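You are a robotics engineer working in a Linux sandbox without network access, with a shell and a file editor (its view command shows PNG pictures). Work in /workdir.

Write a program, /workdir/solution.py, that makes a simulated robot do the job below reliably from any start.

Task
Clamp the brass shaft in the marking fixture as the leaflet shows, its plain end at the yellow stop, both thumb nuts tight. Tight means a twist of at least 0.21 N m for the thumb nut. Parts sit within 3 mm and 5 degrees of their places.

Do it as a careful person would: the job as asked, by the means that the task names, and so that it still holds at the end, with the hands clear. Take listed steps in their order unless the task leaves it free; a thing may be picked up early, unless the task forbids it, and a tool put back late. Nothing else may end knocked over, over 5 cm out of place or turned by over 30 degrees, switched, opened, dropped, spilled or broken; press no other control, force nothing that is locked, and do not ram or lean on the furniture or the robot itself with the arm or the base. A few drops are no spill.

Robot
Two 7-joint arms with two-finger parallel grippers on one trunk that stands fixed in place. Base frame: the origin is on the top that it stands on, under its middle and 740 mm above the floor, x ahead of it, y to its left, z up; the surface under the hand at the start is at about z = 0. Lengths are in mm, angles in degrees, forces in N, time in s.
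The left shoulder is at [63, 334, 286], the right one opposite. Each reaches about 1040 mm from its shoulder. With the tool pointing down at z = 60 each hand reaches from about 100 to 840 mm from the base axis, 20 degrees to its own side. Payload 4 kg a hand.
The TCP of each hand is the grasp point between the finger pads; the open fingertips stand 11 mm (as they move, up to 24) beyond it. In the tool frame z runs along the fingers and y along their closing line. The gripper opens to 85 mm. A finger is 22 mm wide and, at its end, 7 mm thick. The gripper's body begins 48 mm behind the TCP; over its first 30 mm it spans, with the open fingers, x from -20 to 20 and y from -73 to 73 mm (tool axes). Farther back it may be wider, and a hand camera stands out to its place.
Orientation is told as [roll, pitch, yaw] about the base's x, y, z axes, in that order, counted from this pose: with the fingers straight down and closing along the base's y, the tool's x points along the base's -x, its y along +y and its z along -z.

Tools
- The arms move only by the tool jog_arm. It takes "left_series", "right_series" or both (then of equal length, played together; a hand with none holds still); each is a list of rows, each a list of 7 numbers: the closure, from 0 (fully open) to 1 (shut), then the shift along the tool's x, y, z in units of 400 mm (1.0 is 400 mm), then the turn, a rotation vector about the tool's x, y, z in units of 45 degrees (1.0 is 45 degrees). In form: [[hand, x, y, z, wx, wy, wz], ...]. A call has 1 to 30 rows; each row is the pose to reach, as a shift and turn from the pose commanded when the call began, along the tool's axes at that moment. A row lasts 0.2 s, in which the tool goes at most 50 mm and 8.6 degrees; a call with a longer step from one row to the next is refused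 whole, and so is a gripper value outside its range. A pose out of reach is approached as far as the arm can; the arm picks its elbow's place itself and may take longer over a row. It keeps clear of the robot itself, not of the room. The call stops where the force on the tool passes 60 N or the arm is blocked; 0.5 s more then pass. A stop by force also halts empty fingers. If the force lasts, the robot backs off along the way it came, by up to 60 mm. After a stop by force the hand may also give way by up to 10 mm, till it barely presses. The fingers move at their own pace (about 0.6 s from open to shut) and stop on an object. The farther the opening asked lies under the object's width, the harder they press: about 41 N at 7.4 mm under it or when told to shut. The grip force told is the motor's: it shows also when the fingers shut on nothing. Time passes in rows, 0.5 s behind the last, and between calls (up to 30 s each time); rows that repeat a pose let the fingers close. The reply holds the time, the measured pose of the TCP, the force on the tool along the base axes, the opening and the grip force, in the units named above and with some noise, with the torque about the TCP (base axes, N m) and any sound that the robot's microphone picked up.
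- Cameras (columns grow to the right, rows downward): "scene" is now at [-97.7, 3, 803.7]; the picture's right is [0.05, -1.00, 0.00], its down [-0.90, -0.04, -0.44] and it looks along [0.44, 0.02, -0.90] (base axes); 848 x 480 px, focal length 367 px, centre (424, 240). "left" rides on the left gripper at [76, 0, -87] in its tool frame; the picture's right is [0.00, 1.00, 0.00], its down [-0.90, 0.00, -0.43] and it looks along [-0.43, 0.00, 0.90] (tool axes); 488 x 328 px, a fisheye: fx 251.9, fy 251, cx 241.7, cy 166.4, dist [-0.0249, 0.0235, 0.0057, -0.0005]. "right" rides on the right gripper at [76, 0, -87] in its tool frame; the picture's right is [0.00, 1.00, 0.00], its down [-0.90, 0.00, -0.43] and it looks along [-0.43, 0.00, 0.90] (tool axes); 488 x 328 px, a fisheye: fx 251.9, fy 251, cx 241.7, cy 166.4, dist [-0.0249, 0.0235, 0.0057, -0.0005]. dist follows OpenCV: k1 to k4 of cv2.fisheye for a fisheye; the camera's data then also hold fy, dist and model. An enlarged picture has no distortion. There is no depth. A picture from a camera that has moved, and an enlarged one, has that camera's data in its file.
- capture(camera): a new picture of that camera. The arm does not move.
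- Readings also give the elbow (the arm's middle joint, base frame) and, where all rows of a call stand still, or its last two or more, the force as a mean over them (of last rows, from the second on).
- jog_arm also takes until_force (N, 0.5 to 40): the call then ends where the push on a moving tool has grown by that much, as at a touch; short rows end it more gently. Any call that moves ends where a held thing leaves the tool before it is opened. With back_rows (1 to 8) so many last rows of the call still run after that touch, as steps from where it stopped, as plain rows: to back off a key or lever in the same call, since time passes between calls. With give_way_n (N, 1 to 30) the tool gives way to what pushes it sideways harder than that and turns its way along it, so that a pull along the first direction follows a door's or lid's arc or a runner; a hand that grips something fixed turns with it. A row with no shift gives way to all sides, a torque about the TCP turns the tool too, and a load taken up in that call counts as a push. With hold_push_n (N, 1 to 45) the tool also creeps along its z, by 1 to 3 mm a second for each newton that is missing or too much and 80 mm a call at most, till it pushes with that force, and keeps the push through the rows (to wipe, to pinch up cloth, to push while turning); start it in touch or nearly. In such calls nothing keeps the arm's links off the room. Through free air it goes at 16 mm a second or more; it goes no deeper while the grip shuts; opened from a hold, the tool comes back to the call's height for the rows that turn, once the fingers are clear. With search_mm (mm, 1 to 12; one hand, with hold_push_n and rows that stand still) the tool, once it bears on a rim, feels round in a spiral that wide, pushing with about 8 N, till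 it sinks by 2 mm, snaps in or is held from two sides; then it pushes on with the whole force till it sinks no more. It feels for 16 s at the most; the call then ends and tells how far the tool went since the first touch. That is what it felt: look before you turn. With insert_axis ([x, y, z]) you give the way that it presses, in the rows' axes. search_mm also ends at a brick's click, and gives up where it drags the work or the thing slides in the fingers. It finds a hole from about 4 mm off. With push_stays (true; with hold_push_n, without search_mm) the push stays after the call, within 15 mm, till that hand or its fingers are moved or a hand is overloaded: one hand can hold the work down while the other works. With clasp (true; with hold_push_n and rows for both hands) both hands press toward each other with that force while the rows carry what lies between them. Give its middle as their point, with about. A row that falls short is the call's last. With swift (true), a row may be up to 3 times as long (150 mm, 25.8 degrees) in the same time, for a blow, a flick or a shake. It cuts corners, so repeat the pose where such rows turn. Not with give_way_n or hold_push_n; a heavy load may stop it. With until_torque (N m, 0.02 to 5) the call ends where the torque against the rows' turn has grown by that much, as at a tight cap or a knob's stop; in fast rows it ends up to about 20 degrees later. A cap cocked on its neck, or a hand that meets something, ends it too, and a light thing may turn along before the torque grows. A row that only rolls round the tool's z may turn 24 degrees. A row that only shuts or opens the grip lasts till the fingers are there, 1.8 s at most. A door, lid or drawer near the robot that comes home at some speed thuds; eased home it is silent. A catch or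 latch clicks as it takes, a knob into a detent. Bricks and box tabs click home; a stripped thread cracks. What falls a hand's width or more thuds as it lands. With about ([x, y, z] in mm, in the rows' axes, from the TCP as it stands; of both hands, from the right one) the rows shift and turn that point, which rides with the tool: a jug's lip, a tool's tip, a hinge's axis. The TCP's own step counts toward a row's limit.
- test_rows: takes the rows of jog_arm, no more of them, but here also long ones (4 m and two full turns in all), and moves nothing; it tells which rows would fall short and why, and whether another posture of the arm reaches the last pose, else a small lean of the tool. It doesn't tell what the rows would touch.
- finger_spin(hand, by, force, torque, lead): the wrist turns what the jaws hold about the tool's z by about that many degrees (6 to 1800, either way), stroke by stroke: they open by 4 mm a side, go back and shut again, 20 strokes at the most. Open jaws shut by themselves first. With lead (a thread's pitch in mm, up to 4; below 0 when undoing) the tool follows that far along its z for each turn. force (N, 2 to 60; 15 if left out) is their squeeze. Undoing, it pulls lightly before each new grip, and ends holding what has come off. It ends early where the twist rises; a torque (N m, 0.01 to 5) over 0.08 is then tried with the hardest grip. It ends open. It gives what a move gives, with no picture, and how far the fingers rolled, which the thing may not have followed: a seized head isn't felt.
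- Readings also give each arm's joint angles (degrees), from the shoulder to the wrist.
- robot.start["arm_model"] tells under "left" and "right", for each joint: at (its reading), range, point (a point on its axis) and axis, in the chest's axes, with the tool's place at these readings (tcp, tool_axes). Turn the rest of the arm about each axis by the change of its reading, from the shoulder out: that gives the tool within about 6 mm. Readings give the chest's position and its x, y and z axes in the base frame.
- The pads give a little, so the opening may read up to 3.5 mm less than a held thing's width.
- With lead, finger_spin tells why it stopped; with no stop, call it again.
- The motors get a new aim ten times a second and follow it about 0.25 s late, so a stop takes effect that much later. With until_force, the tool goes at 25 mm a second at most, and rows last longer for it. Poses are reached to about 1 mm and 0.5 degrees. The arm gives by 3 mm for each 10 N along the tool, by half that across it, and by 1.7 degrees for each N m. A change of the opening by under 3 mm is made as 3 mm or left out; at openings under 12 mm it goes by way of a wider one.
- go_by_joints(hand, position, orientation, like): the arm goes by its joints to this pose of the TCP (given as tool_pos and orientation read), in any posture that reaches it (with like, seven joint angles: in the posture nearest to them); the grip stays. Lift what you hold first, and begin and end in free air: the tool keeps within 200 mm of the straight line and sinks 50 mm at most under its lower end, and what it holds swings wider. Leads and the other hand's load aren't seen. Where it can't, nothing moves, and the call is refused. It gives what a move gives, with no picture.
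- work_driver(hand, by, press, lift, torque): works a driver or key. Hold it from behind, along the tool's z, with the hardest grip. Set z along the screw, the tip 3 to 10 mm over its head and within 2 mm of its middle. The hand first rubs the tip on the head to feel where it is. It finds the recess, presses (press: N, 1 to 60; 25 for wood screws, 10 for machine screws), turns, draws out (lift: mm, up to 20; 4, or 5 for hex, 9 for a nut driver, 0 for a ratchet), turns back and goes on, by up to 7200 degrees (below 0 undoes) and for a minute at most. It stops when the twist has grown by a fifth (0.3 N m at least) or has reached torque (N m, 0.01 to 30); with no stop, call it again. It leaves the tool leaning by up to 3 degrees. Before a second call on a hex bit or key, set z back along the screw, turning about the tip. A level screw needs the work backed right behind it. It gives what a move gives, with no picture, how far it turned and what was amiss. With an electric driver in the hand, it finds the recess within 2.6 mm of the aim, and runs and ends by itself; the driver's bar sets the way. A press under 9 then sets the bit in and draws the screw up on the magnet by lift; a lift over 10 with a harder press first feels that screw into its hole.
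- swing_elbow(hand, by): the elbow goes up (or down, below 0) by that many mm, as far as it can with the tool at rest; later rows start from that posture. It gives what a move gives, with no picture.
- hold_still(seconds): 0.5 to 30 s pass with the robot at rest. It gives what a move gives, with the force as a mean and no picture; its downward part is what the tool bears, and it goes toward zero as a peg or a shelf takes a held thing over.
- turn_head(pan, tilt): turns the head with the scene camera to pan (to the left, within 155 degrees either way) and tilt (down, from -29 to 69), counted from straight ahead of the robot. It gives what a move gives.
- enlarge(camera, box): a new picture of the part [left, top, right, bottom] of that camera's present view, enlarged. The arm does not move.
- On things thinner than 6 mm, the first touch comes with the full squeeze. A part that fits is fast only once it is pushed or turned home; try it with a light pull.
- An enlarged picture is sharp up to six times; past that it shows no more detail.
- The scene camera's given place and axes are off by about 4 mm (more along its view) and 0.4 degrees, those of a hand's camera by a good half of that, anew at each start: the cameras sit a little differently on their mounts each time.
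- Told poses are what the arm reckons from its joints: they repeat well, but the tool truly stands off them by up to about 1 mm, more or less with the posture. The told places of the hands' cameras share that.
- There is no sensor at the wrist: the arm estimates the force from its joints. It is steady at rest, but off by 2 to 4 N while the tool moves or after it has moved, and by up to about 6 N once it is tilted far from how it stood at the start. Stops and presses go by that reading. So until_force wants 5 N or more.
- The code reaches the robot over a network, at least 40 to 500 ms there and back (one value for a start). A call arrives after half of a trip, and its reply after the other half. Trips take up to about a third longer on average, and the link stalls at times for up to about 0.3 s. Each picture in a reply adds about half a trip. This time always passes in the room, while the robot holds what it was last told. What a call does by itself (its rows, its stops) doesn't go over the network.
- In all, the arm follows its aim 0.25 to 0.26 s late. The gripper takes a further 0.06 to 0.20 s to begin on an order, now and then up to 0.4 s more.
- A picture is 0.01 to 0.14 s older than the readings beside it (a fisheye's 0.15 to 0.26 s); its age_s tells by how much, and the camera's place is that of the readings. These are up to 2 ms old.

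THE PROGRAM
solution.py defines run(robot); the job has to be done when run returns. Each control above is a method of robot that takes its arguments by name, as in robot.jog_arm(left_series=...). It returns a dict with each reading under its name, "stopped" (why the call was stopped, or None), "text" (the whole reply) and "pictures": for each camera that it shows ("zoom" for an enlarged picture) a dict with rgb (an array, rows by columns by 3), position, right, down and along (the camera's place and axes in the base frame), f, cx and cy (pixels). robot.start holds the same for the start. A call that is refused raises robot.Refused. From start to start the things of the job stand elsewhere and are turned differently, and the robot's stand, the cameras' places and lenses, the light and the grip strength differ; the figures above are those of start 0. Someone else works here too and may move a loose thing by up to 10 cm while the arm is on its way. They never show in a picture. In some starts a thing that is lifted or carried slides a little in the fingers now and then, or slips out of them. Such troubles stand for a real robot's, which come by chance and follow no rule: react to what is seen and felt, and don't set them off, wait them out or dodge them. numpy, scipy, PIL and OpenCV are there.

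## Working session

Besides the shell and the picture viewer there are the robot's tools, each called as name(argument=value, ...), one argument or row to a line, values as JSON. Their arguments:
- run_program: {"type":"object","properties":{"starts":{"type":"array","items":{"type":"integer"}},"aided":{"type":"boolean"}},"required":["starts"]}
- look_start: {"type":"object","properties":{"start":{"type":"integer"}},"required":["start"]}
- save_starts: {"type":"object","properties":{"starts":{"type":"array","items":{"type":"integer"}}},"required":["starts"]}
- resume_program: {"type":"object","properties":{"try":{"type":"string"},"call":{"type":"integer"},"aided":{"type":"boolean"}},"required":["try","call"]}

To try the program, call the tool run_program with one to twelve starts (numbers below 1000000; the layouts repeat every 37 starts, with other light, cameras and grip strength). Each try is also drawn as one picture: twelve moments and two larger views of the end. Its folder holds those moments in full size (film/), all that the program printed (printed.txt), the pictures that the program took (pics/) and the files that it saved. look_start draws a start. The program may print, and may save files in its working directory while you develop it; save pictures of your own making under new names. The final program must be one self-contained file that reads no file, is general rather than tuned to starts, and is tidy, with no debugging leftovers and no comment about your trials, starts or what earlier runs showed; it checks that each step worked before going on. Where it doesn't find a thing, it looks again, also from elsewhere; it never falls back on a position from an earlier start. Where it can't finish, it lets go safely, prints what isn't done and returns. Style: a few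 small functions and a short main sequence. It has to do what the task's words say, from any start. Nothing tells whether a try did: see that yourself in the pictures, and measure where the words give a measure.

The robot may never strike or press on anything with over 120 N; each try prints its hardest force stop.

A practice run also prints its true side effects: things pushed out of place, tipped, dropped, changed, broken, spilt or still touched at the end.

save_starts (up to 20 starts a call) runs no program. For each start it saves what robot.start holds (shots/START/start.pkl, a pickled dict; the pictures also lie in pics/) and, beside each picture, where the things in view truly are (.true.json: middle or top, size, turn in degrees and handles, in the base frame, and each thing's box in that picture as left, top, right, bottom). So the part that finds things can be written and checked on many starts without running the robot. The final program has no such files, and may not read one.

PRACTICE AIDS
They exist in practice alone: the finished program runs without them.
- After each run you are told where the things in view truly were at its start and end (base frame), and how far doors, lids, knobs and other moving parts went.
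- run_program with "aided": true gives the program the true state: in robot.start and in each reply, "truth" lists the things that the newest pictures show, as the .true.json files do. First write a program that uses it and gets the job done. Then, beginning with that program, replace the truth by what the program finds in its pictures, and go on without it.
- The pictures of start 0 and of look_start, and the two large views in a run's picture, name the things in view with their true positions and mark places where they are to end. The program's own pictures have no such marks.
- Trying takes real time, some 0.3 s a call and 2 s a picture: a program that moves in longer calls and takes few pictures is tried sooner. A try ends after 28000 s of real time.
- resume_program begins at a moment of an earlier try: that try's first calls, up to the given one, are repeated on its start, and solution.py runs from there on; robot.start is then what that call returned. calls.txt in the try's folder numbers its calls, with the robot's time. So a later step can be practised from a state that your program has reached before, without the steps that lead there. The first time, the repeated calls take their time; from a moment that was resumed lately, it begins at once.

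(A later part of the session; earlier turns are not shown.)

```bash
cd /workdir && ls -la . src dev && wc -l src/*.py && cat /tmp/detall.txt 2>/dev/null | head -80
```

```text
.:
total 64
drwxr-xr-x 11 agent agent  4096 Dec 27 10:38 .
drwxr-xr-x 22 root  root   4096 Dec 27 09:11 ..
drwx------  3 agent agent  4096 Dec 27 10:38 .config
drwxr-xr-x  2 agent agent  4096 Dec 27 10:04 __pycache__
drwxr-xr-x  2 agent agent  4096 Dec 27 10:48 dev
drwxr-xr-x  3 agent agent  4096 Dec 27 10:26 old
drwxr-xr-x  2 agent agent  4096 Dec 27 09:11 pics
drwxr-xr-x 33 agent agent  4096 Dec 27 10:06 runs
drwxr-xr-x 39 agent agent  4096 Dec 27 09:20 shots
-rw-r--r--  1 agent agent 20276 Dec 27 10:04 solution.py
drwxr-xr-x  2 agent agent  4096 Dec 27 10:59 src
drwxr-xr-x  3 agent agent  4096 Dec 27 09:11 start0

dev:
total 84
drwxr-xr-x  2 agent agent 4096 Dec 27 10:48 .
drwxr-xr-x 11 agent agent 4096 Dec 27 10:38 ..
-rw-r--r--  1 agent agent 1935 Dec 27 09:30 base0.py
-rwxr-xr-x  1 agent agent  117 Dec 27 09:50 build.sh
-rw-r--r--  1 agent agent 2791 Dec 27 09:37 cal1.py
-rw-r--r--  1 agent agent 1271 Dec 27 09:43 cal2.py
-rw-r--r--  1 agent agent 1080 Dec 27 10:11 data.py
-rw-r--r--  1 agent agent 1205 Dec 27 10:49 dbg.py
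-rw-r--r--  1 agent agent 1566 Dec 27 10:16 det1.py
-rw-r--r--  1 agent agent  264 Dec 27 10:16 det1.sh
-rw-r--r--  1 agent agent 2027 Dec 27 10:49 det2.py
-rw-r--r--  1 agent agent 3763 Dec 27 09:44 dims.py
-rw-r--r--  1 agent agent 3232 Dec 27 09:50 exp1.py
-rw-r--r--  1 agent agent 2241 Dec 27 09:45 kin1.py
-rw-r--r--  1 agent agent  635 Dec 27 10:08 lib.py
-rw-r--r--  1 agent agent  495 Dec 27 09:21 lst.py
-rw-r--r--  1 agent agent  793 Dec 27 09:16 montage.py
-rwxr-xr-x  1 agent agent  285 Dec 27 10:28 par.sh
-rwxr-xr-x  1 agent agent  162 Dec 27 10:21 py
-rw-r--r--  1 agent agent 1702 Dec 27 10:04 survey1.py
-rw-r--r--  1 agent agent  257 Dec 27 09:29 truth.py

src:
total 80
drwxr-xr-x  2 agent agent  4096 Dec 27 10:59 .
drwxr-xr-x 11 agent agent  4096 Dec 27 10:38 ..
-rw-r--r--  1 agent agent  1606 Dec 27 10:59 a_geom.py
-rw-r--r--  1 agent agent  5039 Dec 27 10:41 b_shape.py
-rw-r--r--  1 agent agent  9586 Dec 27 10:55 c_view.py
-rw-r--r--  1 agent agent 10551 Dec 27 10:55 d_things.py
-rw-r--r--  1 agent agent  2659 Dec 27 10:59 e_hand.py
-rw-r--r--  1 agent agent  8372 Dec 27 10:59 f_arm.py
-rw-r--r--  1 agent agent  4633 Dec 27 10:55 g_bench.py
-rw-r--r--  1 agent agent  9314 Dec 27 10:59 h_plan.py
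   69 src/a_geom.py
  103 src/b_shape.py
  164 src/c_view.py
  191 src/d_things.py
   56 src/e_hand.py
  163 src/f_arm.py
   86 src/g_bench.py
  144 src/h_plan.py
  976 total
0 20s +0 
2 21s +0 washer 0.88[T25/0]; nut 0.82[T2/180]
5 21s +0 shaft 0.82[6mm]
9 23s +2 washer 0.72[12mm] 0.59
13 28s +2 washer 0.73[12mm]; nut FALSE0.54[ 206 -543] MISS[ 239 -513]
15 27s +0 washer 0.72[11mm]
20 20s +0 washer 0.71[11mm]
23 25s +2 nut FALSE0.57[ 342 -328] MISS[ 294 -590]
25 25s +0 post 0.81[10mm]; shaft 0.74[7mm]
27 20s +0 
30 19s +0 shaft FALSE0.66[ 362 -191] MISS[ 380 -190]
34 26s +2 nut 0.56[7mm][T88/0]
1 29s +0 shaft 0.69[8mm]; washer 0.71[T1/27]
4 21s +0 block 0.84[9mm]
7 20s +0 
11 18s +2 post 0.55; shaft 0.81[6mm]
14 27s +0 washer 0.68[7mm][T21/0]; nut 0.77[6mm]
16 23s +0 
21 22s +1 nut 0.86[T2/180] 0.69[15mm]
24 26s +2 nut 0.59
26 28s +2 washer 0.58; nut 0.60
29 21s +2 shaft 0.78[6mm]; nut 0.53[T2/180]
33 18s +0 block 0.87[7mm]
35 20s +0 washer 0.87[T25/0]; nut 0.84[T2/180]
```

```bash
cd /workdir && cat src/a_geom.py src/b_shape.py src/c_view.py
```

```text
import collections
import functools
import itertools

import cv2
import numpy as np
from scipy.optimize import least_squares
from scipy.spatial import ConvexHull
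from scipy.spatial.transform import Rotation

# ---------------------------------------------------------------- poses (4 x 4; mm, degrees)

X, Y, Z = np.eye(3)


def unit(v):
    return v / (np.linalg.norm(v, axis=-1, keepdims=True) + 1e-12)


def pose(at=(0, 0, 0), turn=(0, 0, 0)):
    """The pose with this origin and this rotation vector."""
    T = np.eye(4)
    T[:3, :3] = cv2.Rodrigues(np.radians(np.asarray(turn, float)))[0]
    T[:3, 3] = at
    return T


def frame(at, y, z):
    """The pose with this origin and z axis whose y axis is nearest to the given one."""
    z = unit(np.asarray(z, float))
    x = unit(np.cross(y, z))
    T = pose(at)
    T[:3, :3] = np.column_stack([x, np.cross(z, x), z])
    return T


def raised(T, by):
    return pose(Z * by) @ T


def inv(T):
    out = np.eye(4)
    out[:3, :3] = T[:3, :3].T
    out[:3, 3] = -T[:3, 3] @ T[:3, :3]
    return out


def apply(T, points):
    return np.asarray(points, float) @ T[:3, :3].T + T[:3, 3]


def turn_of(T):
    return Rotation.from_matrix(T[:3, :3]).as_rotvec(degrees=True)


def angle(a, b):
    return np.degrees(np.arccos(np.clip(unit(a) @ unit(b), -1, 1)))


def dist(a, b):
    return np.linalg.norm(np.subtract(a, b), axis=-1)


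def steps(a, b, gap):
    """Evenly spread values or points between a and b, the ends left out."""
    n = max(1, round(float(np.linalg.norm(np.subtract(b, a))) / gap))
    return np.linspace(a, b, 2 * n + 1)[1::2]


# ---------------------------------------------------------------- shapes

class Shape:
    """A rigid thing as samples of its edges (to fit it to pictures) and as convex solids."""

    def __init__(self, gap=2.0):
        self.gap, self.solids, self.corners = gap, [], []
        self.edges = np.zeros((0, 13))      # middle of the rounding, tangent, both faces' normals, radius

    def edge(self, points, tangent, n1, n2, radius):
        columns = [np.broadcast_to(c, points.shape) for c in (tangent, n1, n2)]
        self.edges = np.vstack([self.edges, np.column_stack([points, *columns, np.full(len(points), radius)])])

    def rounded(self, points, tangent, n1, n2, radius):
        inward = (n1 + n2) / (1 + np.sum(n1 * n2, axis=-1, keepdims=True))
        self.edge(points - radius * inward, tangent, n1, n2, radius)

    def solid(self, corners):
        self.corners.append(np.asarray(corners, float))
        self.solids.append(np.unique(ConvexHull(corners).equations.round(4), axis=0))
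        return self

    def box(self, low, high):
        return self.solid(list(itertools.product(*zip(low, high))))

    def prism(self, outline, ends, radius=0.5, pieces=None):
        """An outline (x, z; counter-clockwise) drawn out between two values of y; pieces are its convex parts."""
        P = np.array([[x, 0, z] for x, z in outline], float)
        tangents = unit(np.roll(P, -1, 0) - P)
        normals = np.cross(Y, tangents)
        for i, p in enumerate(P):
            for side, y in zip((-Y, Y), ends):
                self.rounded(steps(p, P[(i + 1) % len(P)], self.gap) + Y * y, tangents[i], normals[i], side, radius)
            if tangents[i] @ normals[i - 1] < -0.3:
                self.rounded(steps(p + Y * ends[0], p + Y * ends[1], self.gap), Y, normals[i - 1], normals[i], radius)
        for piece in pieces or [range(len(P))]:
            self.solid([P[i] + Y * y for i in piece for y in ends])
        return self

    def circle(self, axis, radius):
        a = steps(0, 2 * np.pi, min(self.gap / radius, 0.5))
        u = unit(np.cross(axis, [0.3, 0.9, 0.1]))
        return np.outer(np.cos(a), u) + np.outer(np.sin(a), np.cross(axis, u))

    def rod(self, a, b, radius, bevel=(0.0, 0.0)):
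        """A cylinder from a to b; an end whose bevel is None shows no rim."""
        a, b = np.array(a, float), np.array(b, float)
        axis = unit(b - a)
        out = self.circle(axis, radius)
        for end, normal, r in ((a, -axis, bevel[0]), (b, axis, bevel[1])):
            if r is not None:
                self.rounded(end + radius * out, np.cross(axis, out), normal, out, r)
        for side in (-1, 1):
            self.edge(steps(a, b, self.gap), side * axis, 0, 0, radius)
        out = out[np.linspace(0, len(out), 12, endpoint=False).astype(int)]
        return self.solid(np.vstack([a + radius * out, b + radius * out]))

    def hole(self, at, normal, radius):
        out = self.circle(normal, radius)
        self.edge(np.asarray(at) + radius * out, np.cross(normal, out), normal, normal, 0)
        return self

    def pieces(self):
        """The corners of the solids, in one array."""
        return np.array([np.resize(corners, (24, 3)) for corners in self.corners])

    def middle(self):
        return (self.pieces.min(axis=(0, 1)) + self.pieces.max(axis=(0, 1))) / 2

    def size(self):
        return dist(self.pieces, self.middle).max()

    def planes(self):
        """The planes that bound the solids, in one array."""
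        return np.float32(np.stack([np.resize(planes, (max(map(len, self.solids)), 4)) for planes in self.solids], axis=1))

    def outline(self, eye):
        """Points and tangents of the edges that face the eye, and which of them are silhouette."""
        mid, tangent, n1, n2 = (self.edges[:, i:i + 3] for i in (0, 3, 6, 9))
        radius, sight = self.edges[:, 12:], eye - mid
        f1, f2 = (np.sum(n * sight, axis=1) > 0 for n in (n1, n2))
        limb = ~n1.any(axis=1)
        side = unit(np.cross(tangent, sight))
        side[np.sum(side * (n1 + n2), axis=1) < 0] *= -1
        rim = limb | (f1 != f2)
        points = mid + radius * np.where(rim[:, None], side, unit(n1 + n2))
        keep = limb | f1 | f2
        keep[keep] = ~self.hides(points[keep], eye, 0.7)
        return points[keep], tangent[keep], rim[keep]

    def hides(self, points, eye, inset=0.0):
        """Which of the points lie behind this shape, made smaller by inset, as seen from the eye."""
        start = self.planes @ np.float32(np.vstack([points.T, np.ones(len(points))])) + np.float32(inset)
        rate = (self.planes @ np.float32([*eye, 1]) + np.float32(inset + 1e-4))[..., None] - start
        t = -start / np.where(rate == 0, np.float32(1e-6), rate)
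        enter, leave = np.where(rate < 0, t, 0).max(axis=0), np.where(rate < 0, 1, t).min(axis=0)
        return (np.maximum(enter, 0) < np.minimum(leave, 1)).any(axis=0)


# ---------------------------------------------------------------- pictures

MAT = (0.27, 0.36, 0.313)      # the mat's colour in white light


class View:
    """An enlarged picture with its camera's pose; things is what is known to stand in the way."""

    def __init__(self, picture, mount=np.eye(4)):
        self.rgb = np.asarray(picture["rgb"], np.float32) / 255
        self.f, self.centre = picture["f"], np.array([picture["cx"], picture["cy"]]) - 0.5
        self.told = frame(picture["position"], picture["down"], picture["along"])
        self.T, self.things = self.told @ mount, []
        linear = cv2.GaussianBlur(self.rgb ** 2.2, (0, 0), 0.8)
        self.light = cv2.GaussianBlur(linear.mean(axis=2), (0, 0), 2.5) ** 0.8 + 0.015
        self.gx, self.gy = (cv2.Sobel(linear, -1, *d, scale=1 / 8) for d in ((1, 0), (0, 1)))

    def project(self, points, T=None):
        c = apply(inv(self.T if T is None else T), points)
        return c[..., :2] / np.maximum(c[..., 2:], 1.0) * self.f + self.centre

    def on_level(self, pixels, z):
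        """Where the rays through these pixels meet the height z."""
        flat = (np.asarray(pixels, float) - self.centre) / self.f
        rays = flat @ self.T[:3, :2].T + self.T[:3, 2]
        return self.T[:3, 3] + rays * ((z - self.T[2, 3]) / np.minimum(rays[..., 2:], -1e-3))

    def grain(self, point):
        """The size of a pixel at this point."""
        return max((point - self.T[:3, 3]) @ self.T[:3, 2], 30) / self.f

    def shows(self, points, margin=3):
        """Which of the points are in the picture and not behind a known thing."""
        u = self.project(points)
        seen = ((u > margin) & (u < np.array(self.rgb.shape[1::-1]) - margin)).all(axis=1)
        eye, middle = self.T[:3, 3], points.sum(axis=0) / max(1, len(points))
        sight, spread = unit(middle - eye), dist(points, middle).max(initial=0)
        for shape, T in self.things:
            way = apply(T, shape.middle) - eye
            if way @ way - (way @ sight) ** 2 < (shape.size + spread) ** 2:
                seen[seen] = ~shape.hides(apply(inv(T), points[seen]), apply(inv(T), eye), -0.7)
        return seen

    def expect(self, shape, T, anywhere=False):
        """The shape's visible edge points, their pixels, the edges' normals there and their weights."""
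        points, tangents, rim = shape.outline(apply(inv(T), self.T[:3, 3]))
        seen = np.ones(len(points), bool) if anywhere else self.shows(apply(T, points))
        points, tangents = points[seen], tangents[seen]
        u = self.project(apply(T, points))
        along = unit(self.project(apply(T, points + 0.1 * tangents)) - u)
        return points, u, along[:, ::-1] * [1, -1], np.where(rim[seen], 1.0, 0.5) / max(1, len(rim))

    def colours(self):
        """For each colour's name, which pixels have it (1) and which may have it (0.5)."""
        smooth = cv2.GaussianBlur(self.rgb, (0, 0), 1.0)
        red, green, blue = cv2.split(smooth)
        mat = (green > 1.15 * red) & (green > blue) & (green > 0.12)
        if mat.mean() > 0.05:
            smooth *= np.float32(MAT) / np.median(smooth[::3, ::3][mat[::3, ::3]], axis=0)
        hue, full, bright = cv2.split(cv2.cvtColor(smooth, cv2.COLOR_RGB2HSV))
        mat = (hue > 90) & (hue < 185) & (full > 0.15)
        black = (bright < np.where(mat, 0.21, 0.45)) & (full * bright < 0.08)
        masks = {"green": mat, "red": ((hue < 20) | (hue > 340)) & (full > 0.3) & (bright > 0.12),
                 "yellow": (hue > 25) & (hue < 70) & (full > 0.25), "blue": (hue > 200) & (hue < 250) & (full > 0.35),
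                 "black": black * np.where(bright < np.where(mat, 0.05, 0.26), 1, 0.5), "grey": ~mat & (full < 0.3) & (bright > 0.17)}
        return {name: np.float32(mask) for name, mask in masks.items()}

    def filling(self, shape, T, colour):
        """The shares of the shape's silhouette that may have and that has this colour, and of a band round it that has it."""
        eye, grid = apply(inv(T), self.T[:3, 3]), np.linspace(-1, 1, 41) * (shape.size + 4)
        facing = frame(shape.middle, [0.3, 0.9, 0.1], shape.middle - eye)
        points = apply(facing, np.stack(np.meshgrid(grid, grid, 0), axis=-1).reshape(-1, 3))
        inner, near, band = (shape.hides(2 * points - eye, eye, inset) for inset in (1.0, -1.2, -4.5))
        seen = self.shows(apply(T, points + (eye - points) * shape.size / dist(eye, shape.middle)))
        inside, outside = (self.colours[colour][tuple(self.project(apply(T, points[which & seen])).round().astype(int).T[::-1])]
                           for which in (inner, band & ~near))
        return [np.sum(which) / (len(which) + 0.1) for which in (inside > 0, inside == 1, outside == 1)]

    def edge_maps(self):
        """For eight directions, how clear an edge lies at or near each pixel."""
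        xx, xy, yy = (np.sum(a * b, axis=2) for a, b in ((self.gx, self.gx), (self.gx, self.gy), (self.gy, self.gy)))
        maps = []
        for a in np.arange(8) * np.pi / 8:
            across = np.abs(xx * np.cos(a) ** 2 + xy * np.sin(2 * a) + yy * np.sin(a) ** 2).astype(np.float32)
            clear = clearness(np.sqrt(across), np.sqrt(np.abs(xx + yy - across)), self.light)
            maps.append((cv2.dilate(clear, disc(max(1, 1.3 * self.f / self.T[2, 3]))) + clear) / 2)
        return np.array(maps)

    def match(self, shape, T, reach):
        """For each visible edge point, the picture's edge that lies within reach (pixels) of it, and how clear it is."""
        points, u, normals, weights = self.expect(shape, T)
        if not len(points):
            return points, u, normals, weights, weights
        s = np.arange(-np.ceil(reach) - 1, np.ceil(reach) + 1.1)
        pixels = (u[:, None] + s[:, None] * normals[:, None]).astype(np.float32)
        gx, gy, light = (cv2.remap(g, pixels, None, cv2.INTER_LINEAR, borderMode=cv2.BORDER_REPLICATE)
                         for g in (self.gx, self.gy, self.light))
        nx, ny = normals.astype(np.float32).T[:, :, None, None]
        slope = np.linalg.norm(gx * nx + gy * ny, axis=2)
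        clear = clearness(slope, np.linalg.norm(gx * ny - gy * nx, axis=2), light)
        peaks = clear[:, 1:-1] * (slope[:, 1:-1] >= slope[:, :-2]) * (slope[:, 1:-1] > slope[:, 2:])
        k = np.argmax(peaks ** 2 * np.exp(-(s[1:-1] / reach) ** 2), axis=1)
        before, best, after = (slope[np.arange(len(k)), k + i] for i in (0, 1, 2))
        shift = s[k + 1] + np.clip(0.5 * (after - before) / (2 * best - before - after + 1e-9), -0.5, 0.5)
        return points, u + shift[:, None] * normals, normals, weights, peaks[np.arange(len(k)), k]


def clearness(across, along, light):
    """From 0 to 1, how clearly these slopes mark an edge."""
    strength = np.maximum(across - 0.7 * along, 0) / light
    return strength / (strength + 0.04)


def disc(radius):
    return cv2.getStructuringElement(cv2.MORPH_ELLIPSE, (2 * round(radius) + 1,) * 2)


def from_above(pictures, low, high, grain=0.75):
    """Pictures from one place, joined as a camera there would see the table looking straight down."""
    eye = np.array(pictures[0]["position"])
    cy, cx = (high - eye[:2]) / grain
    whole = dict(position=eye, down=-X, along=-Z, f=eye[2] / grain, cx=cx, cy=cy,
                 rgb=np.zeros((*((high - low) / grain).astype(int), 3), np.uint8))

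    def lens(p):
        return np.array([[p["f"], 0, p["cx"] - 0.5], [0, p["f"], p["cy"] - 0.5], [0, 0, 1]]) @ frame(eye, p["down"], p["along"])[:3, :3].T
    for p in pictures:
        cv2.warpPerspective(np.asarray(p["rgb"]), lens(whole) @ np.linalg.inv(lens(p)), whole["rgb"].shape[1::-1], whole["rgb"],
                            cv2.INTER_CUBIC, cv2.BORDER_TRANSPARENT)
    return View(whole)


def fit(views, shape, T, slack, reaches, axes=np.eye(4)):
    """Moves the shape onto the pictures' edges; slack is how far it may be off along and about the axes."""
    moved, spring = np.zeros(6), np.diag(1 / np.square(slack, dtype=float))
    for reach in reaches:
        about = pose(apply(T, shape.middle) - axes[:3, 3]) @ axes
        nudges = [about @ pose(d[:3], d[3:]) @ inv(about) @ T for d in np.eye(6) * 0.1]
        stiff, pull = spring.copy(), -spring @ moved
        for view in views:
            pixels = max(2.0, reach / view.grain(about[:3, 3]))
            points, target, normals, weights, clear = view.match(shape, T, pixels)
            miss, *nudged = (np.sum((target - view.project(apply(N, points))) * normals, axis=1) for N in [T] + nudges)
            J = (miss - np.array(nudged)) / 0.1
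            weights = 200 / pixels ** 2 * weights * clear ** 2 / (1 + (2.5 * miss / pixels) ** 2)
            stiff, pull = stiff + (J * weights) @ J.T, pull + (J * weights) @ miss
        step = np.linalg.solve(stiff, pull)
        T, moved = about @ pose(step[:3], step[3:]) @ inv(about) @ T, moved + step
    return T


def agreement(view, shape, T):
    """From 0 to about 1: how well the picture's edges bear out the shape here; and the share of it in sight."""
    near = max(1.0, 0.5 / view.grain(T[:3, 3]))
    points, target, normals, weights, clear = view.match(shape, T, 2 * near)
    if len(points) < 8:
        return 0.0, 0.0
    found = clear * np.exp(-(dist(target, view.project(apply(T, points))) / near) ** 2)
    rim = weights == weights.max()
    share = len(points) / len(shape.outline(apply(inv(T), view.T[:3, 3]))[0])
    return (found[rim].sum() + 0.4 * (found[~rim] - 0.25).sum()) / max(rim.sum(), 0.4 * len(rim)), share
```

```bash
cd /workdir && cat src/d_things.py src/e_hand.py src/g_bench.py
```

```text
# ---------------------------------------------------------------- the things of the job

def slab(x, y, low, high):
    return [(x[0], low), (x[1], low), (x[1], high), (x[0], high)], y


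def pinned(shape, *xs):
    for x in xs:
        shape.rod([x, 0, -10], [x, 0, 0], 4, (1, None))
    return shape


def bored(shape, height, radius):
    return shape.hole([0, 0, height], Z, radius).hole([0, 0, 0], -Z, radius)


def plate_shape():
    shape = Shape().prism(*slab((-62.5, 62.5), (-100, 100), -14, 0)).prism(*slab((-62.5, 62.5), (-116.5, 116.5), -18, -14))
    for x, y in itertools.product((-37.5, -12.5, 12.5, 37.5), range(-75, 76, 25)):
        if (x, abs(y)) != (12.5, 50):
            shape.hole([x, y, 0], Z, 4.25)
    for x, y in itertools.product((-45, 45), (-108.5, 108.5)):
        shape.hole([x, y, -13], Z, 4.7)
    return shape.rod([4.5, -50, 0], [4.5, -50, 77], 4, (None, 1)).rod([4.5, 50, 0], [4.5, 50, 77], 4, (None, 1))


def trays_shape():
    shape = Shape(5).prism(*slab((-62.5, 68.5), (156.5, 333.5), -18, -2)).prism(*slab((-75, 55), (-367, -152), -18, -12))
    for y in (-176, -232, -288, -344):
        shape.rod([-50, y, -12], [-50, y, -2.5], 7).rod([-50, y, -2.5], [-50, y, 10], 3.7)
    for y in (-217, -307):
        shape.prism([(5, -12), (35, -12), (35, -1), (20, -12 + 0.1), (5, -1)], (y - 5, y + 5), 0.5, [(0, 3, 4), (1, 2, 3)])
    return shape


PLATE, TRAYS = plate_shape(), trays_shape()         # both from the middle of the plate's top
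PLATE_HEIGHT = 18
LEAFLET = Shape(10).prism([(0, 0), (193, 0), (96, 265)], (-210, 210))     # from the middle of its front foot


class Kind:
    """A sort of part.

    rests: how it can lie, each a tilt and the span of turns about the vertical that look different;
    faces: where it can be gripped, each a closing axis, a width and the corners of the patch that the pads touch;
    alike: the turn about its own z after which it is the same again (0 if it is round);
    seats: its poses on the plate; entry: how far it sinks from the first touch to its seat.
    """

    def __init__(self, name, colour, shape, rests, faces, alike, seats, entry):
        self.name, self.colour, self.shape, self.faces = name, colour, shape, faces
        self.alike, self.seats, self.entry = alike, seats, entry
        self.rests, self.poses = [], []
        for tilt, span in rests:
            T = pose(turn=tilt) @ pose(-shape.middle)
            self.rests.append(raised(T, -apply(T, shape.pieces)[..., 2].min()))
            self.poses += [pose(turn=Z * a) @ self.rests[-1] for a in np.arange(0, span, 200 / shape.size)]

    def twins(self, T):
        """The poses that can't be told from this one; of a round part, some with a level y axis."""
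        if not self.alike:
            T = frame(T[:3, 3], np.cross(Z, T[:3, 2]) if abs(T[2, 2]) < 0.9999 else Y, T[:3, 2])
        return np.array([T @ pose(turn=Z * a) for a in range(0, 360, self.alike or 15)])


def pair(x, z):
    return [pose([x, y, z]) for y in (-50, 50)]


UP, OVER, SIDE, END = (0, 0, 0), (180, 0, 0), (90, 0, 0), (0, 90, 0)
BLOCK_RESTS = [(UP, 180), (SIDE, 360), (END, 360), (OVER, 180)]
VEE_OUTLINE = [(-20, 0), (20, 0), (20, 30.5), (16, 30.5), (0, 14.5), (-16, 30.5), (-20, 30.5)]

STOP = Kind("end stop", "yellow", pinned(Shape().prism(*slab((-20, 20), (-10, 10), 0, 40.5), 1.0), -12.5, 12.5), BLOCK_RESTS,
            [(X, 40, (0, -9, 1), (0, 9, 39.5)), (Y, 20, (-19, 0, 1), (19, 0, 39.5))], 180, [pose([-25, -75, 0])], 10)
VEE = Kind("vee block", "blue", pinned(Shape().prism(VEE_OUTLINE, (-10, 10), 0.7, [(0, 1, 2, 3, 4), (0, 1, 4, 5, 6)]), -12.5, 12.5),
           BLOCK_RESTS, [(X, 40, (0, -9.5, 1), (0, 9.5, 30)), (Y, 20, (-19, 0, 1), (19, 0, 17))], 180, pair(-25, 0), 10)
POST = Kind("heel post", "black", pinned(Shape(1.5).rod([0, 0, 0], [0, 0, 43.5], 9, (1, 1)), 0), [(UP, 1), (SIDE, 360), (OVER, 1)],
            [(Y, 18, (0, 0, 1), (0, 0, 42.5))], 0, pair(37.5, 0), 10)
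SHAFT = Kind("shaft", "yellow", Shape().rod([0, 0, 0], [0, 0, 126], 12, (0.8, 0.8)).rod([0, 0, 126], [0, 0, 147.5], 7.5, (None, 0.8)),
             [(SIDE, 360)], [(Y, 24, (0, 0, 58), (0, 0, 78))], 0, [pose([-25, -65, 31.5], -90 * X)], 21)
STRAP = Kind("strap", "red", bored(Shape().prism([(-38, 0), (43, 0), (43, 15), (-20, 15), (-38, 6)], (-11, 11)), 15, 5),
             [(UP, 360), (SIDE, 360), ((-90, 0, 0), 360), (OVER, 360)],
             [(Y, 22, (-20, 0, 0.5), (30, 0, 14.5)), (Z, 15, (-20, -10.5, 7.5), (30, 10.5, 7.5))], 360, pair(4.5, 43.5), 33.5)
WASHER = Kind("washer", "grey", bored(Shape(1.2).rod([0, 0, 0], [0, 0, 5], 11, (0.3, 0.3)), 5, 4.9), [(UP, 1), ((25, 0, 0), 360)],
              [(Y, 22, (0, 0, 0.3), (0, 0, 4.7))], 0, pair(4.5, 58.5), 18.5)
NUT = Kind("thumb nut", "black", bored(Shape(1.2).rod([0, 0, 4], [0, 0, 15], 13.8, (0.5, 0.5)).rod([0, 0, 0], [0, 0, 4], 9, (0.3, None)), 15, 4.3),
           [(UP, 1), (SIDE, 360), (OVER, 1), ((25, 0, 0), 360)], [(Y, 28, (0, 0, 4.5), (0, 0, 14.5))], 0, pair(4.5, 63.5), 13.5)
KINDS = [STOP, VEE, POST, SHAFT, STRAP, WASHER, NUT]        # in the leaflet's order


# ---------------------------------------------------------------- finding things

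SURE, LIKELY = 0.6, 0.38      # scores


def outline_scores(view, shape, T, anchor, spots):
    """How well the shape's outline would lie on edges with its anchor moved to each of these pixels."""
    _, u, normals, weights = (a[::max(1, len(a) // 70)] for a in view.expect(shape, T, anywhere=True))
    x, y = np.round(u - view.project(anchor)).astype(int).T
    direction = np.round(np.arctan2(normals[:, 1], normals[:, 0]) * 8 / np.pi).astype(int) % 8
    _, rows, columns = view.edge_maps.shape
    index = ((direction * rows + y) * columns + x)[:, None] + spots @ [1, columns]
    return np.float32(weights / weights.sum()) @ view.edge_maps.take(index, mode="clip")


def spots_of(view, colour, half, gap):
    """Pixels, about a gap apart, round which a square of this half width (mm) mostly has the colour."""
    grain = view.T[2, 3] / view.f
    stride, side = max(1, round(gap / grain)), 2 * round(half / grain) + 1
    maybe, sure = (cv2.blur(f(view.colours[colour]), (side, side))[::stride, ::stride] for f in (np.ceil, np.floor))
    return np.argwhere((maybe > 0.5) & (sure > 0.1))[:, ::-1] * stride


def find_plate(view):
    """The plate's pose; the trays beside it tell its two ends apart."""
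    spots = spots_of(view, "grey", 50, 2)
    guesses = []
    for turn in range(-90, 90, 2):
        T = pose([*view.on_level(np.median(spots, axis=0), PLATE_HEIGHT)], Z * turn)
        scores = outline_scores(view, PLATE, T, T[:3, 3], spots)
        guesses.append((scores.max(), turn, *view.on_level(spots[scores.argmax()], PLATE_HEIGHT)))
    fits = [fit([view], PLATE, pose(at, Z * (turn + half)), [10, 10, 0.1, 0.1, 0.1, 5], (6, 4, 3, 2, 1))
            for _, turn, *at in sorted(guesses)[-4:] for half in (0, 180)]
    return max(fits, key=lambda T: agreement(view, PLATE, T)[0] + agreement(view, TRAYS, T)[0])


def find_mat(view):
    """The corners of the green mat."""
    green = cv2.morphologyEx(view.colours["green"].astype(np.uint8), cv2.MORPH_OPEN, np.ones((41, 41)))
    return view.on_level(cv2.convexHull(cv2.findNonZero(green))[:, 0], 0)[:, :2]


def on_mat(mat, places, margin=0.0):
    planes = ConvexHull(mat).equations
    return (places[..., :2] @ planes[:, :2].T + planes[:, 2] < -margin).all(axis=-1)


def find_leaflet(view, plate, mat):
    """The pose of the leaflet that stands behind the plate, from the two corners of its foot."""
    paper = cv2.morphologyEx(np.uint8(view.colours["grey"] > 0), cv2.MORPH_OPEN, np.ones((7, 7)))
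    places = view.on_level(np.argwhere(paper[::2, ::2])[:, ::-1] * 2, 0)
    places = places[on_mat(mat, places, 10) & view.shows(places)]
    x, y, _ = apply(inv(plate), places).T
    left, right = (places[np.argmax(np.where((x > 110) & (np.abs(y) < 420), side * y - 1.5 * x, -1e6))] for side in (1, -1))
    return fit([view], LEAFLET, frame((left + right) / 2, left - right, Z), [10, 10, 0.1, 0.1, 0.1, 3], (10, 6, 4, 2))


def search(view, kind, ground, wanted):
    """Poses, with their scores, at which the picture shows parts of this kind; wanted picks the places to search."""
    spots = spots_of(view, kind.colour, 7, 1.5)
    spots = spots[wanted(view.on_level(spots, 15))]
    spots = spots[view.shows(view.on_level(spots, 22))]
    if not len(spots):
        return []
    places = view.on_level(spots, 15)
    scores = np.zeros((len(kind.poses), len(spots)), np.float32)

    def put(rest, spot):
        height = apply(rest, kind.shape.middle)[2]
        level = ground(view.on_level(spot, height + 8))
        return pose(view.on_level(spot, level + height) - Z * height) @ rest
    cells = np.unique((places[:, :2] - places[:, :2].min(axis=0)) // (view.T[2, 3] / 7), axis=0, return_inverse=True)[1].ravel()
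    for cell, (i, rest) in itertools.product(np.unique(cells), enumerate(kind.poses)):
        T = put(rest, spots[cells == cell].mean(axis=0))
        scores[i, cells == cell] = outline_scores(view, kind.shape, T, apply(T, kind.shape.middle), spots[cells == cell])
    found = []
    while len(found) < 10 and scores.max() > 0.3 and sum(score > SURE for score, _ in found) <= len(kind.seats):
        away = dist(places, places[scores.max(axis=0).argmax()])
        near = np.where(away < 0.7 * kind.shape.size, scores, 0)
        tried = []
        for i in np.argsort(-near.max(axis=1)):
            alike = [j for j in tried if kind.poses[i][2, :3] @ kind.poses[j][2, :3] > 0.999]
            if len(alike) < 2 and all(abs(turn_of(kind.poses[i] @ inv(kind.poses[j]))[2]) > 40 for j in alike):
                tried.append(i)
        fits = [fit([view], kind.shape, put(kind.poses[i], spots[near[i].argmax()]), [5, 5, 5, 4, 4, 10], (4, 3, 3, 2, 2, 1, 1))
                for i in tried if near[i].max() > 0.7 * near.max()]
        found.append(max(((belief(view, kind, T), T) for T in fits), key=lambda f: f[0]))
        scores[:, away < max(13, 0.7 * kind.shape.size)] = 0
    return found


def belief(view, kind, T):
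    """How well the picture bears out a part at this pose; what is mostly out of sight or lies oddly counts for less."""
    edges, share = agreement(view, kind.shape, T)
    maybe, sure, beyond = view.filling(kind.shape, T, kind.colour)
    filled = min(1, maybe / 0.85) ** 2 * min(1, sure / 0.25)
    score = edges * filled if kind is WASHER else (0.3 + 0.7 * edges) * filled * (1 - beyond)
    return score * min(1, share / 0.6) * (1 if T[2, 2] > 0.98 or kind is SHAFT else 0.94)


# ---------------------------------------------------------------- the robot's shape

WRIST = 310         # from the TCP back to the wrist joint
CAMERA = frame([76, 0, -87], [-0.903, 0, -0.429], [-0.429, 0, 0.903])      # in the tool frame
TRUNK = Shape(20).rod([0, 0, 0], [0, 0, 65], 53).box([-40, -29, 0], [74, 29, 122]).solid(
    [(x + dx, y, z) for x, z in ((5, 122), (-70, 480)) for dx in (-30, 18) for y in (-20, 20)])
STAND = Shape(20).rod([0, 0, 0], [0, 0, 345], 53).box([-64, -42, 0], [0, 42, 85])


def fingertip(opening):
    """How far the fingertips stand beyond the TCP."""
    return np.sqrt(57.15 ** 2 - (opening / 2 - 4.7) ** 2) - 32.5


@functools.cache
def fingers(opening):
    shape, y, z = Shape(), opening / 2, fingertip(opening)
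    for s in (-1, 1):
        shape.box([-11, s * y, z - 37.5], [11, s * (y + 7), z])
        shape.box([-7.5, s * (y + 7), z - 42], [7.5, s * (y + 13.5), z - 7])
    return shape


@functools.cache
def palm(opening):
    """The hand from the fingers' joints up to the wrist."""
    shape, y, z = Shape(gap=20), opening / 2, fingertip(opening)
    knuckle = (y + 24, z - 53)
    links = [((y + 8, z - 45), knuckle, 14), (knuckle, (62, -72 - opening / 4), 14), ((y + 7, z - 60), (12.7, -80), 19)]
    for s, (a, b, half) in itertools.product((-1, 1), links):
        shape.solid([(x, s * (p[0] + dy), p[1] + dz) for p in (a, b) for x in (-half, half)
                     for dy, dz in ((-7.5, 0), (7.5, 0), (0, -7.5), (0, 7.5))])
    shape.solid([(x, s * dy, dz) for x in (-19, 19) for s in (-1, 1) for dy, dz in ((20, -48), (42, -84), (38, -104))])
    shape.solid([(x, dy, dz) for dy in (-13, 13) for x, dz in ((64, -95), (87, -85), (98, -107), (75, -118), (38, -126))])
    shape.box([-54, -13, -122], [-30, 13, -84]).box([33, -46, -171], [79, 46, -137])
    return shape.rod([0, 0, -200], [0, 0, -102], 38)


@functools.cache
def hand(shut, wide):
    """The hand's convex pieces as it moves between two openings, and how much to thicken each for safety."""
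    pieces = np.concatenate([fingers(shut).pieces[:, :12], fingers(wide).pieces[:, :12]], axis=1)
    wrist = Shape(50).rod([0, 0, -WRIST - 45], [0, 0, -200], 46)
    pieces = np.vstack([pieces, palm(wide).pieces, wrist.pieces])
    return pieces, np.r_[np.zeros(4), np.full(6, 1.0), np.full(len(pieces) - 10, 4.0)]


def beads(capsules, count=7):
    """Capsules as rows of balls: x, y, z, radius."""
    return np.vstack([np.column_stack([np.linspace(a, b, count), np.full(count, r)]) for a, b, r in capsules])


def gap_between(balls, others):
    return (dist(balls[:, None, :3], others[:, :3]) - balls[:, None, 3] - others[:, 3]).min()


# ---------------------------------------------------------------- the bench as it is known

WAYS = np.vstack([Z] + [[np.cos(up) * np.cos(a), np.cos(up) * np.sin(a), np.sin(up)]
                        for up, gap in zip(np.radians(range(0, 90, 15)), (5, 15, 15, 15, 30, 30)) for a in np.radians(range(0, 360, gap))])
TABLE = Shape().box([-3000, -3000, -10], [3000, 3000, 0])
TOPS = 4.0          # a gap over a top is as good as one this many times as wide beside a thing


class Room:
    """Things as they bar the way from above: each reaches down to the table."""

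    def __init__(self, things):
        normals = [shape.solids[0][:, :3] @ T[:3, :3].T for shape, T in things if shape in (PLATE, LEAFLET)]
        ways = np.vstack([WAYS] + normals)
        self.ways = np.float32(ways[ways[:, 2] > -0.001].T)
        self.ways[:, 0] *= TOPS
        self.far = np.vstack([(np.float32(apply(T, shape.pieces)) @ self.ways).max(axis=1) for shape, T in things])

    def gaps(self, pieces, pads=0.0, shifts=np.zeros((1, 3))):
        """The least gap between the things and these convex pieces, thickened by pads, for each of the shifts."""
        near = (np.float32(pieces) @ self.ways).min(axis=1) - np.float32(np.outer(pads, dist(self.ways.T, 0)))
        apart = (near[:, None] - self.far).reshape(-1, near.shape[1])
        moved = np.float32(shifts) @ self.ways
        apart = apart[(apart + moved.min(axis=0)).max(axis=1) < 20]
        return (apart + moved[:, None]).max(axis=2, initial=-1e3).min(axis=1, initial=20)


class Part:
    def __init__(self, kind, T, score):
        self.kind, self.T, self.score, self.seat = kind, T, score, None

    @property
    def thing(self):
        return self.kind.shape, self.T

    def under(self, other, T=None):
        """Whether the other part is in the way of lifting this one, or of lowering it to the pose T."""
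        return Room([other.thing]).gaps(apply(self.T if T is None else T, self.kind.shape.pieces), -3.0)[0] < 0


class Bench:
    """Where the plate, the leaflet and the parts are."""

    def __init__(self, view):
        self.plate, self.mat = find_plate(view), find_mat(view)
        self.leaflet = find_leaflet(view, self.plate, self.mat)
        self.parts = []

    def things(self, but=()):
        return [(TRUNK, np.eye(4)), (LEAFLET, self.leaflet), (PLATE, self.plate), (TRAYS, self.plate)] + [
            part.thing for part in self.parts if part not in but]

    def ground(self, place):
        """The height of the plate, a tray or the mat at this place."""
        x, y, _ = apply(inv(self.plate), place)
        tops = [c[:, 2].max() for c in PLATE.corners[:2] + TRAYS.corners[:2] if (c.min(axis=0)[:2] < (x, y)).all() and (c.max(axis=0)[:2] > (x, y)).all()]
        return PLATE_HEIGHT + max(tops, default=-PLATE_HEIGHT)

    def lacking(self, least=SURE):
        """The kinds of which not all parts have been seen that clearly."""
        return [kind for kind in KINDS if sum(p.kind is kind and p.score >= least for p in self.parts) < len(kind.seats)]

    def spot(self, view, kinds):
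        """Searches the picture for parts of these kinds and keeps the likeliest of the old and the new."""
        view.things = view.things + self.things(but=self.parts)[:3] + [p.thing for p in self.parts if p.seat is not None]
        for colour, z, low, high in (("black", 4, (0, 94), (66, 121)), ("grey", 18, (25, 38), (50, 62))):
            pixels = np.argwhere(view.colours[colour])          # the plate's flanges and printed rings look like parts
            at = np.abs(apply(inv(self.plate), view.on_level(pixels[:, ::-1], z)))[:, :2]
            view.colours[colour][tuple(pixels[((at >= low) & (at < high)).all(axis=1)].T)] = 0.5

        def wanted(places):
            return on_mat(self.mat, places, 10) & (dist(places, view.T[:3, 3]) < 1.4 * view.f)
        for kind in kinds:
            found = search(view, kind, self.ground, wanted)
            parts, self.parts = self.parts + [Part(kind, T, score) for score, T in found if score > LIKELY], []
            for part in sorted(parts, key=lambda p: (p.seat is None, -p.score)):
                if sum(p.kind is part.kind for p in self.parts) < len(part.kind.seats) and not any(self.clash(part, p) for p in self.parts):
                    self.parts.append(part)

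    @staticmethod
    def clash(a, b):
        """Whether two sightings can't both be true."""
        apart = dist(apply(a.T, a.kind.shape.middle), apply(b.T, b.kind.shape.middle))
        return apart < 12 or a.kind.colour == b.kind.colour and apart < a.kind.shape.size + b.kind.shape.size and a.under(b) and b.under(a)
```

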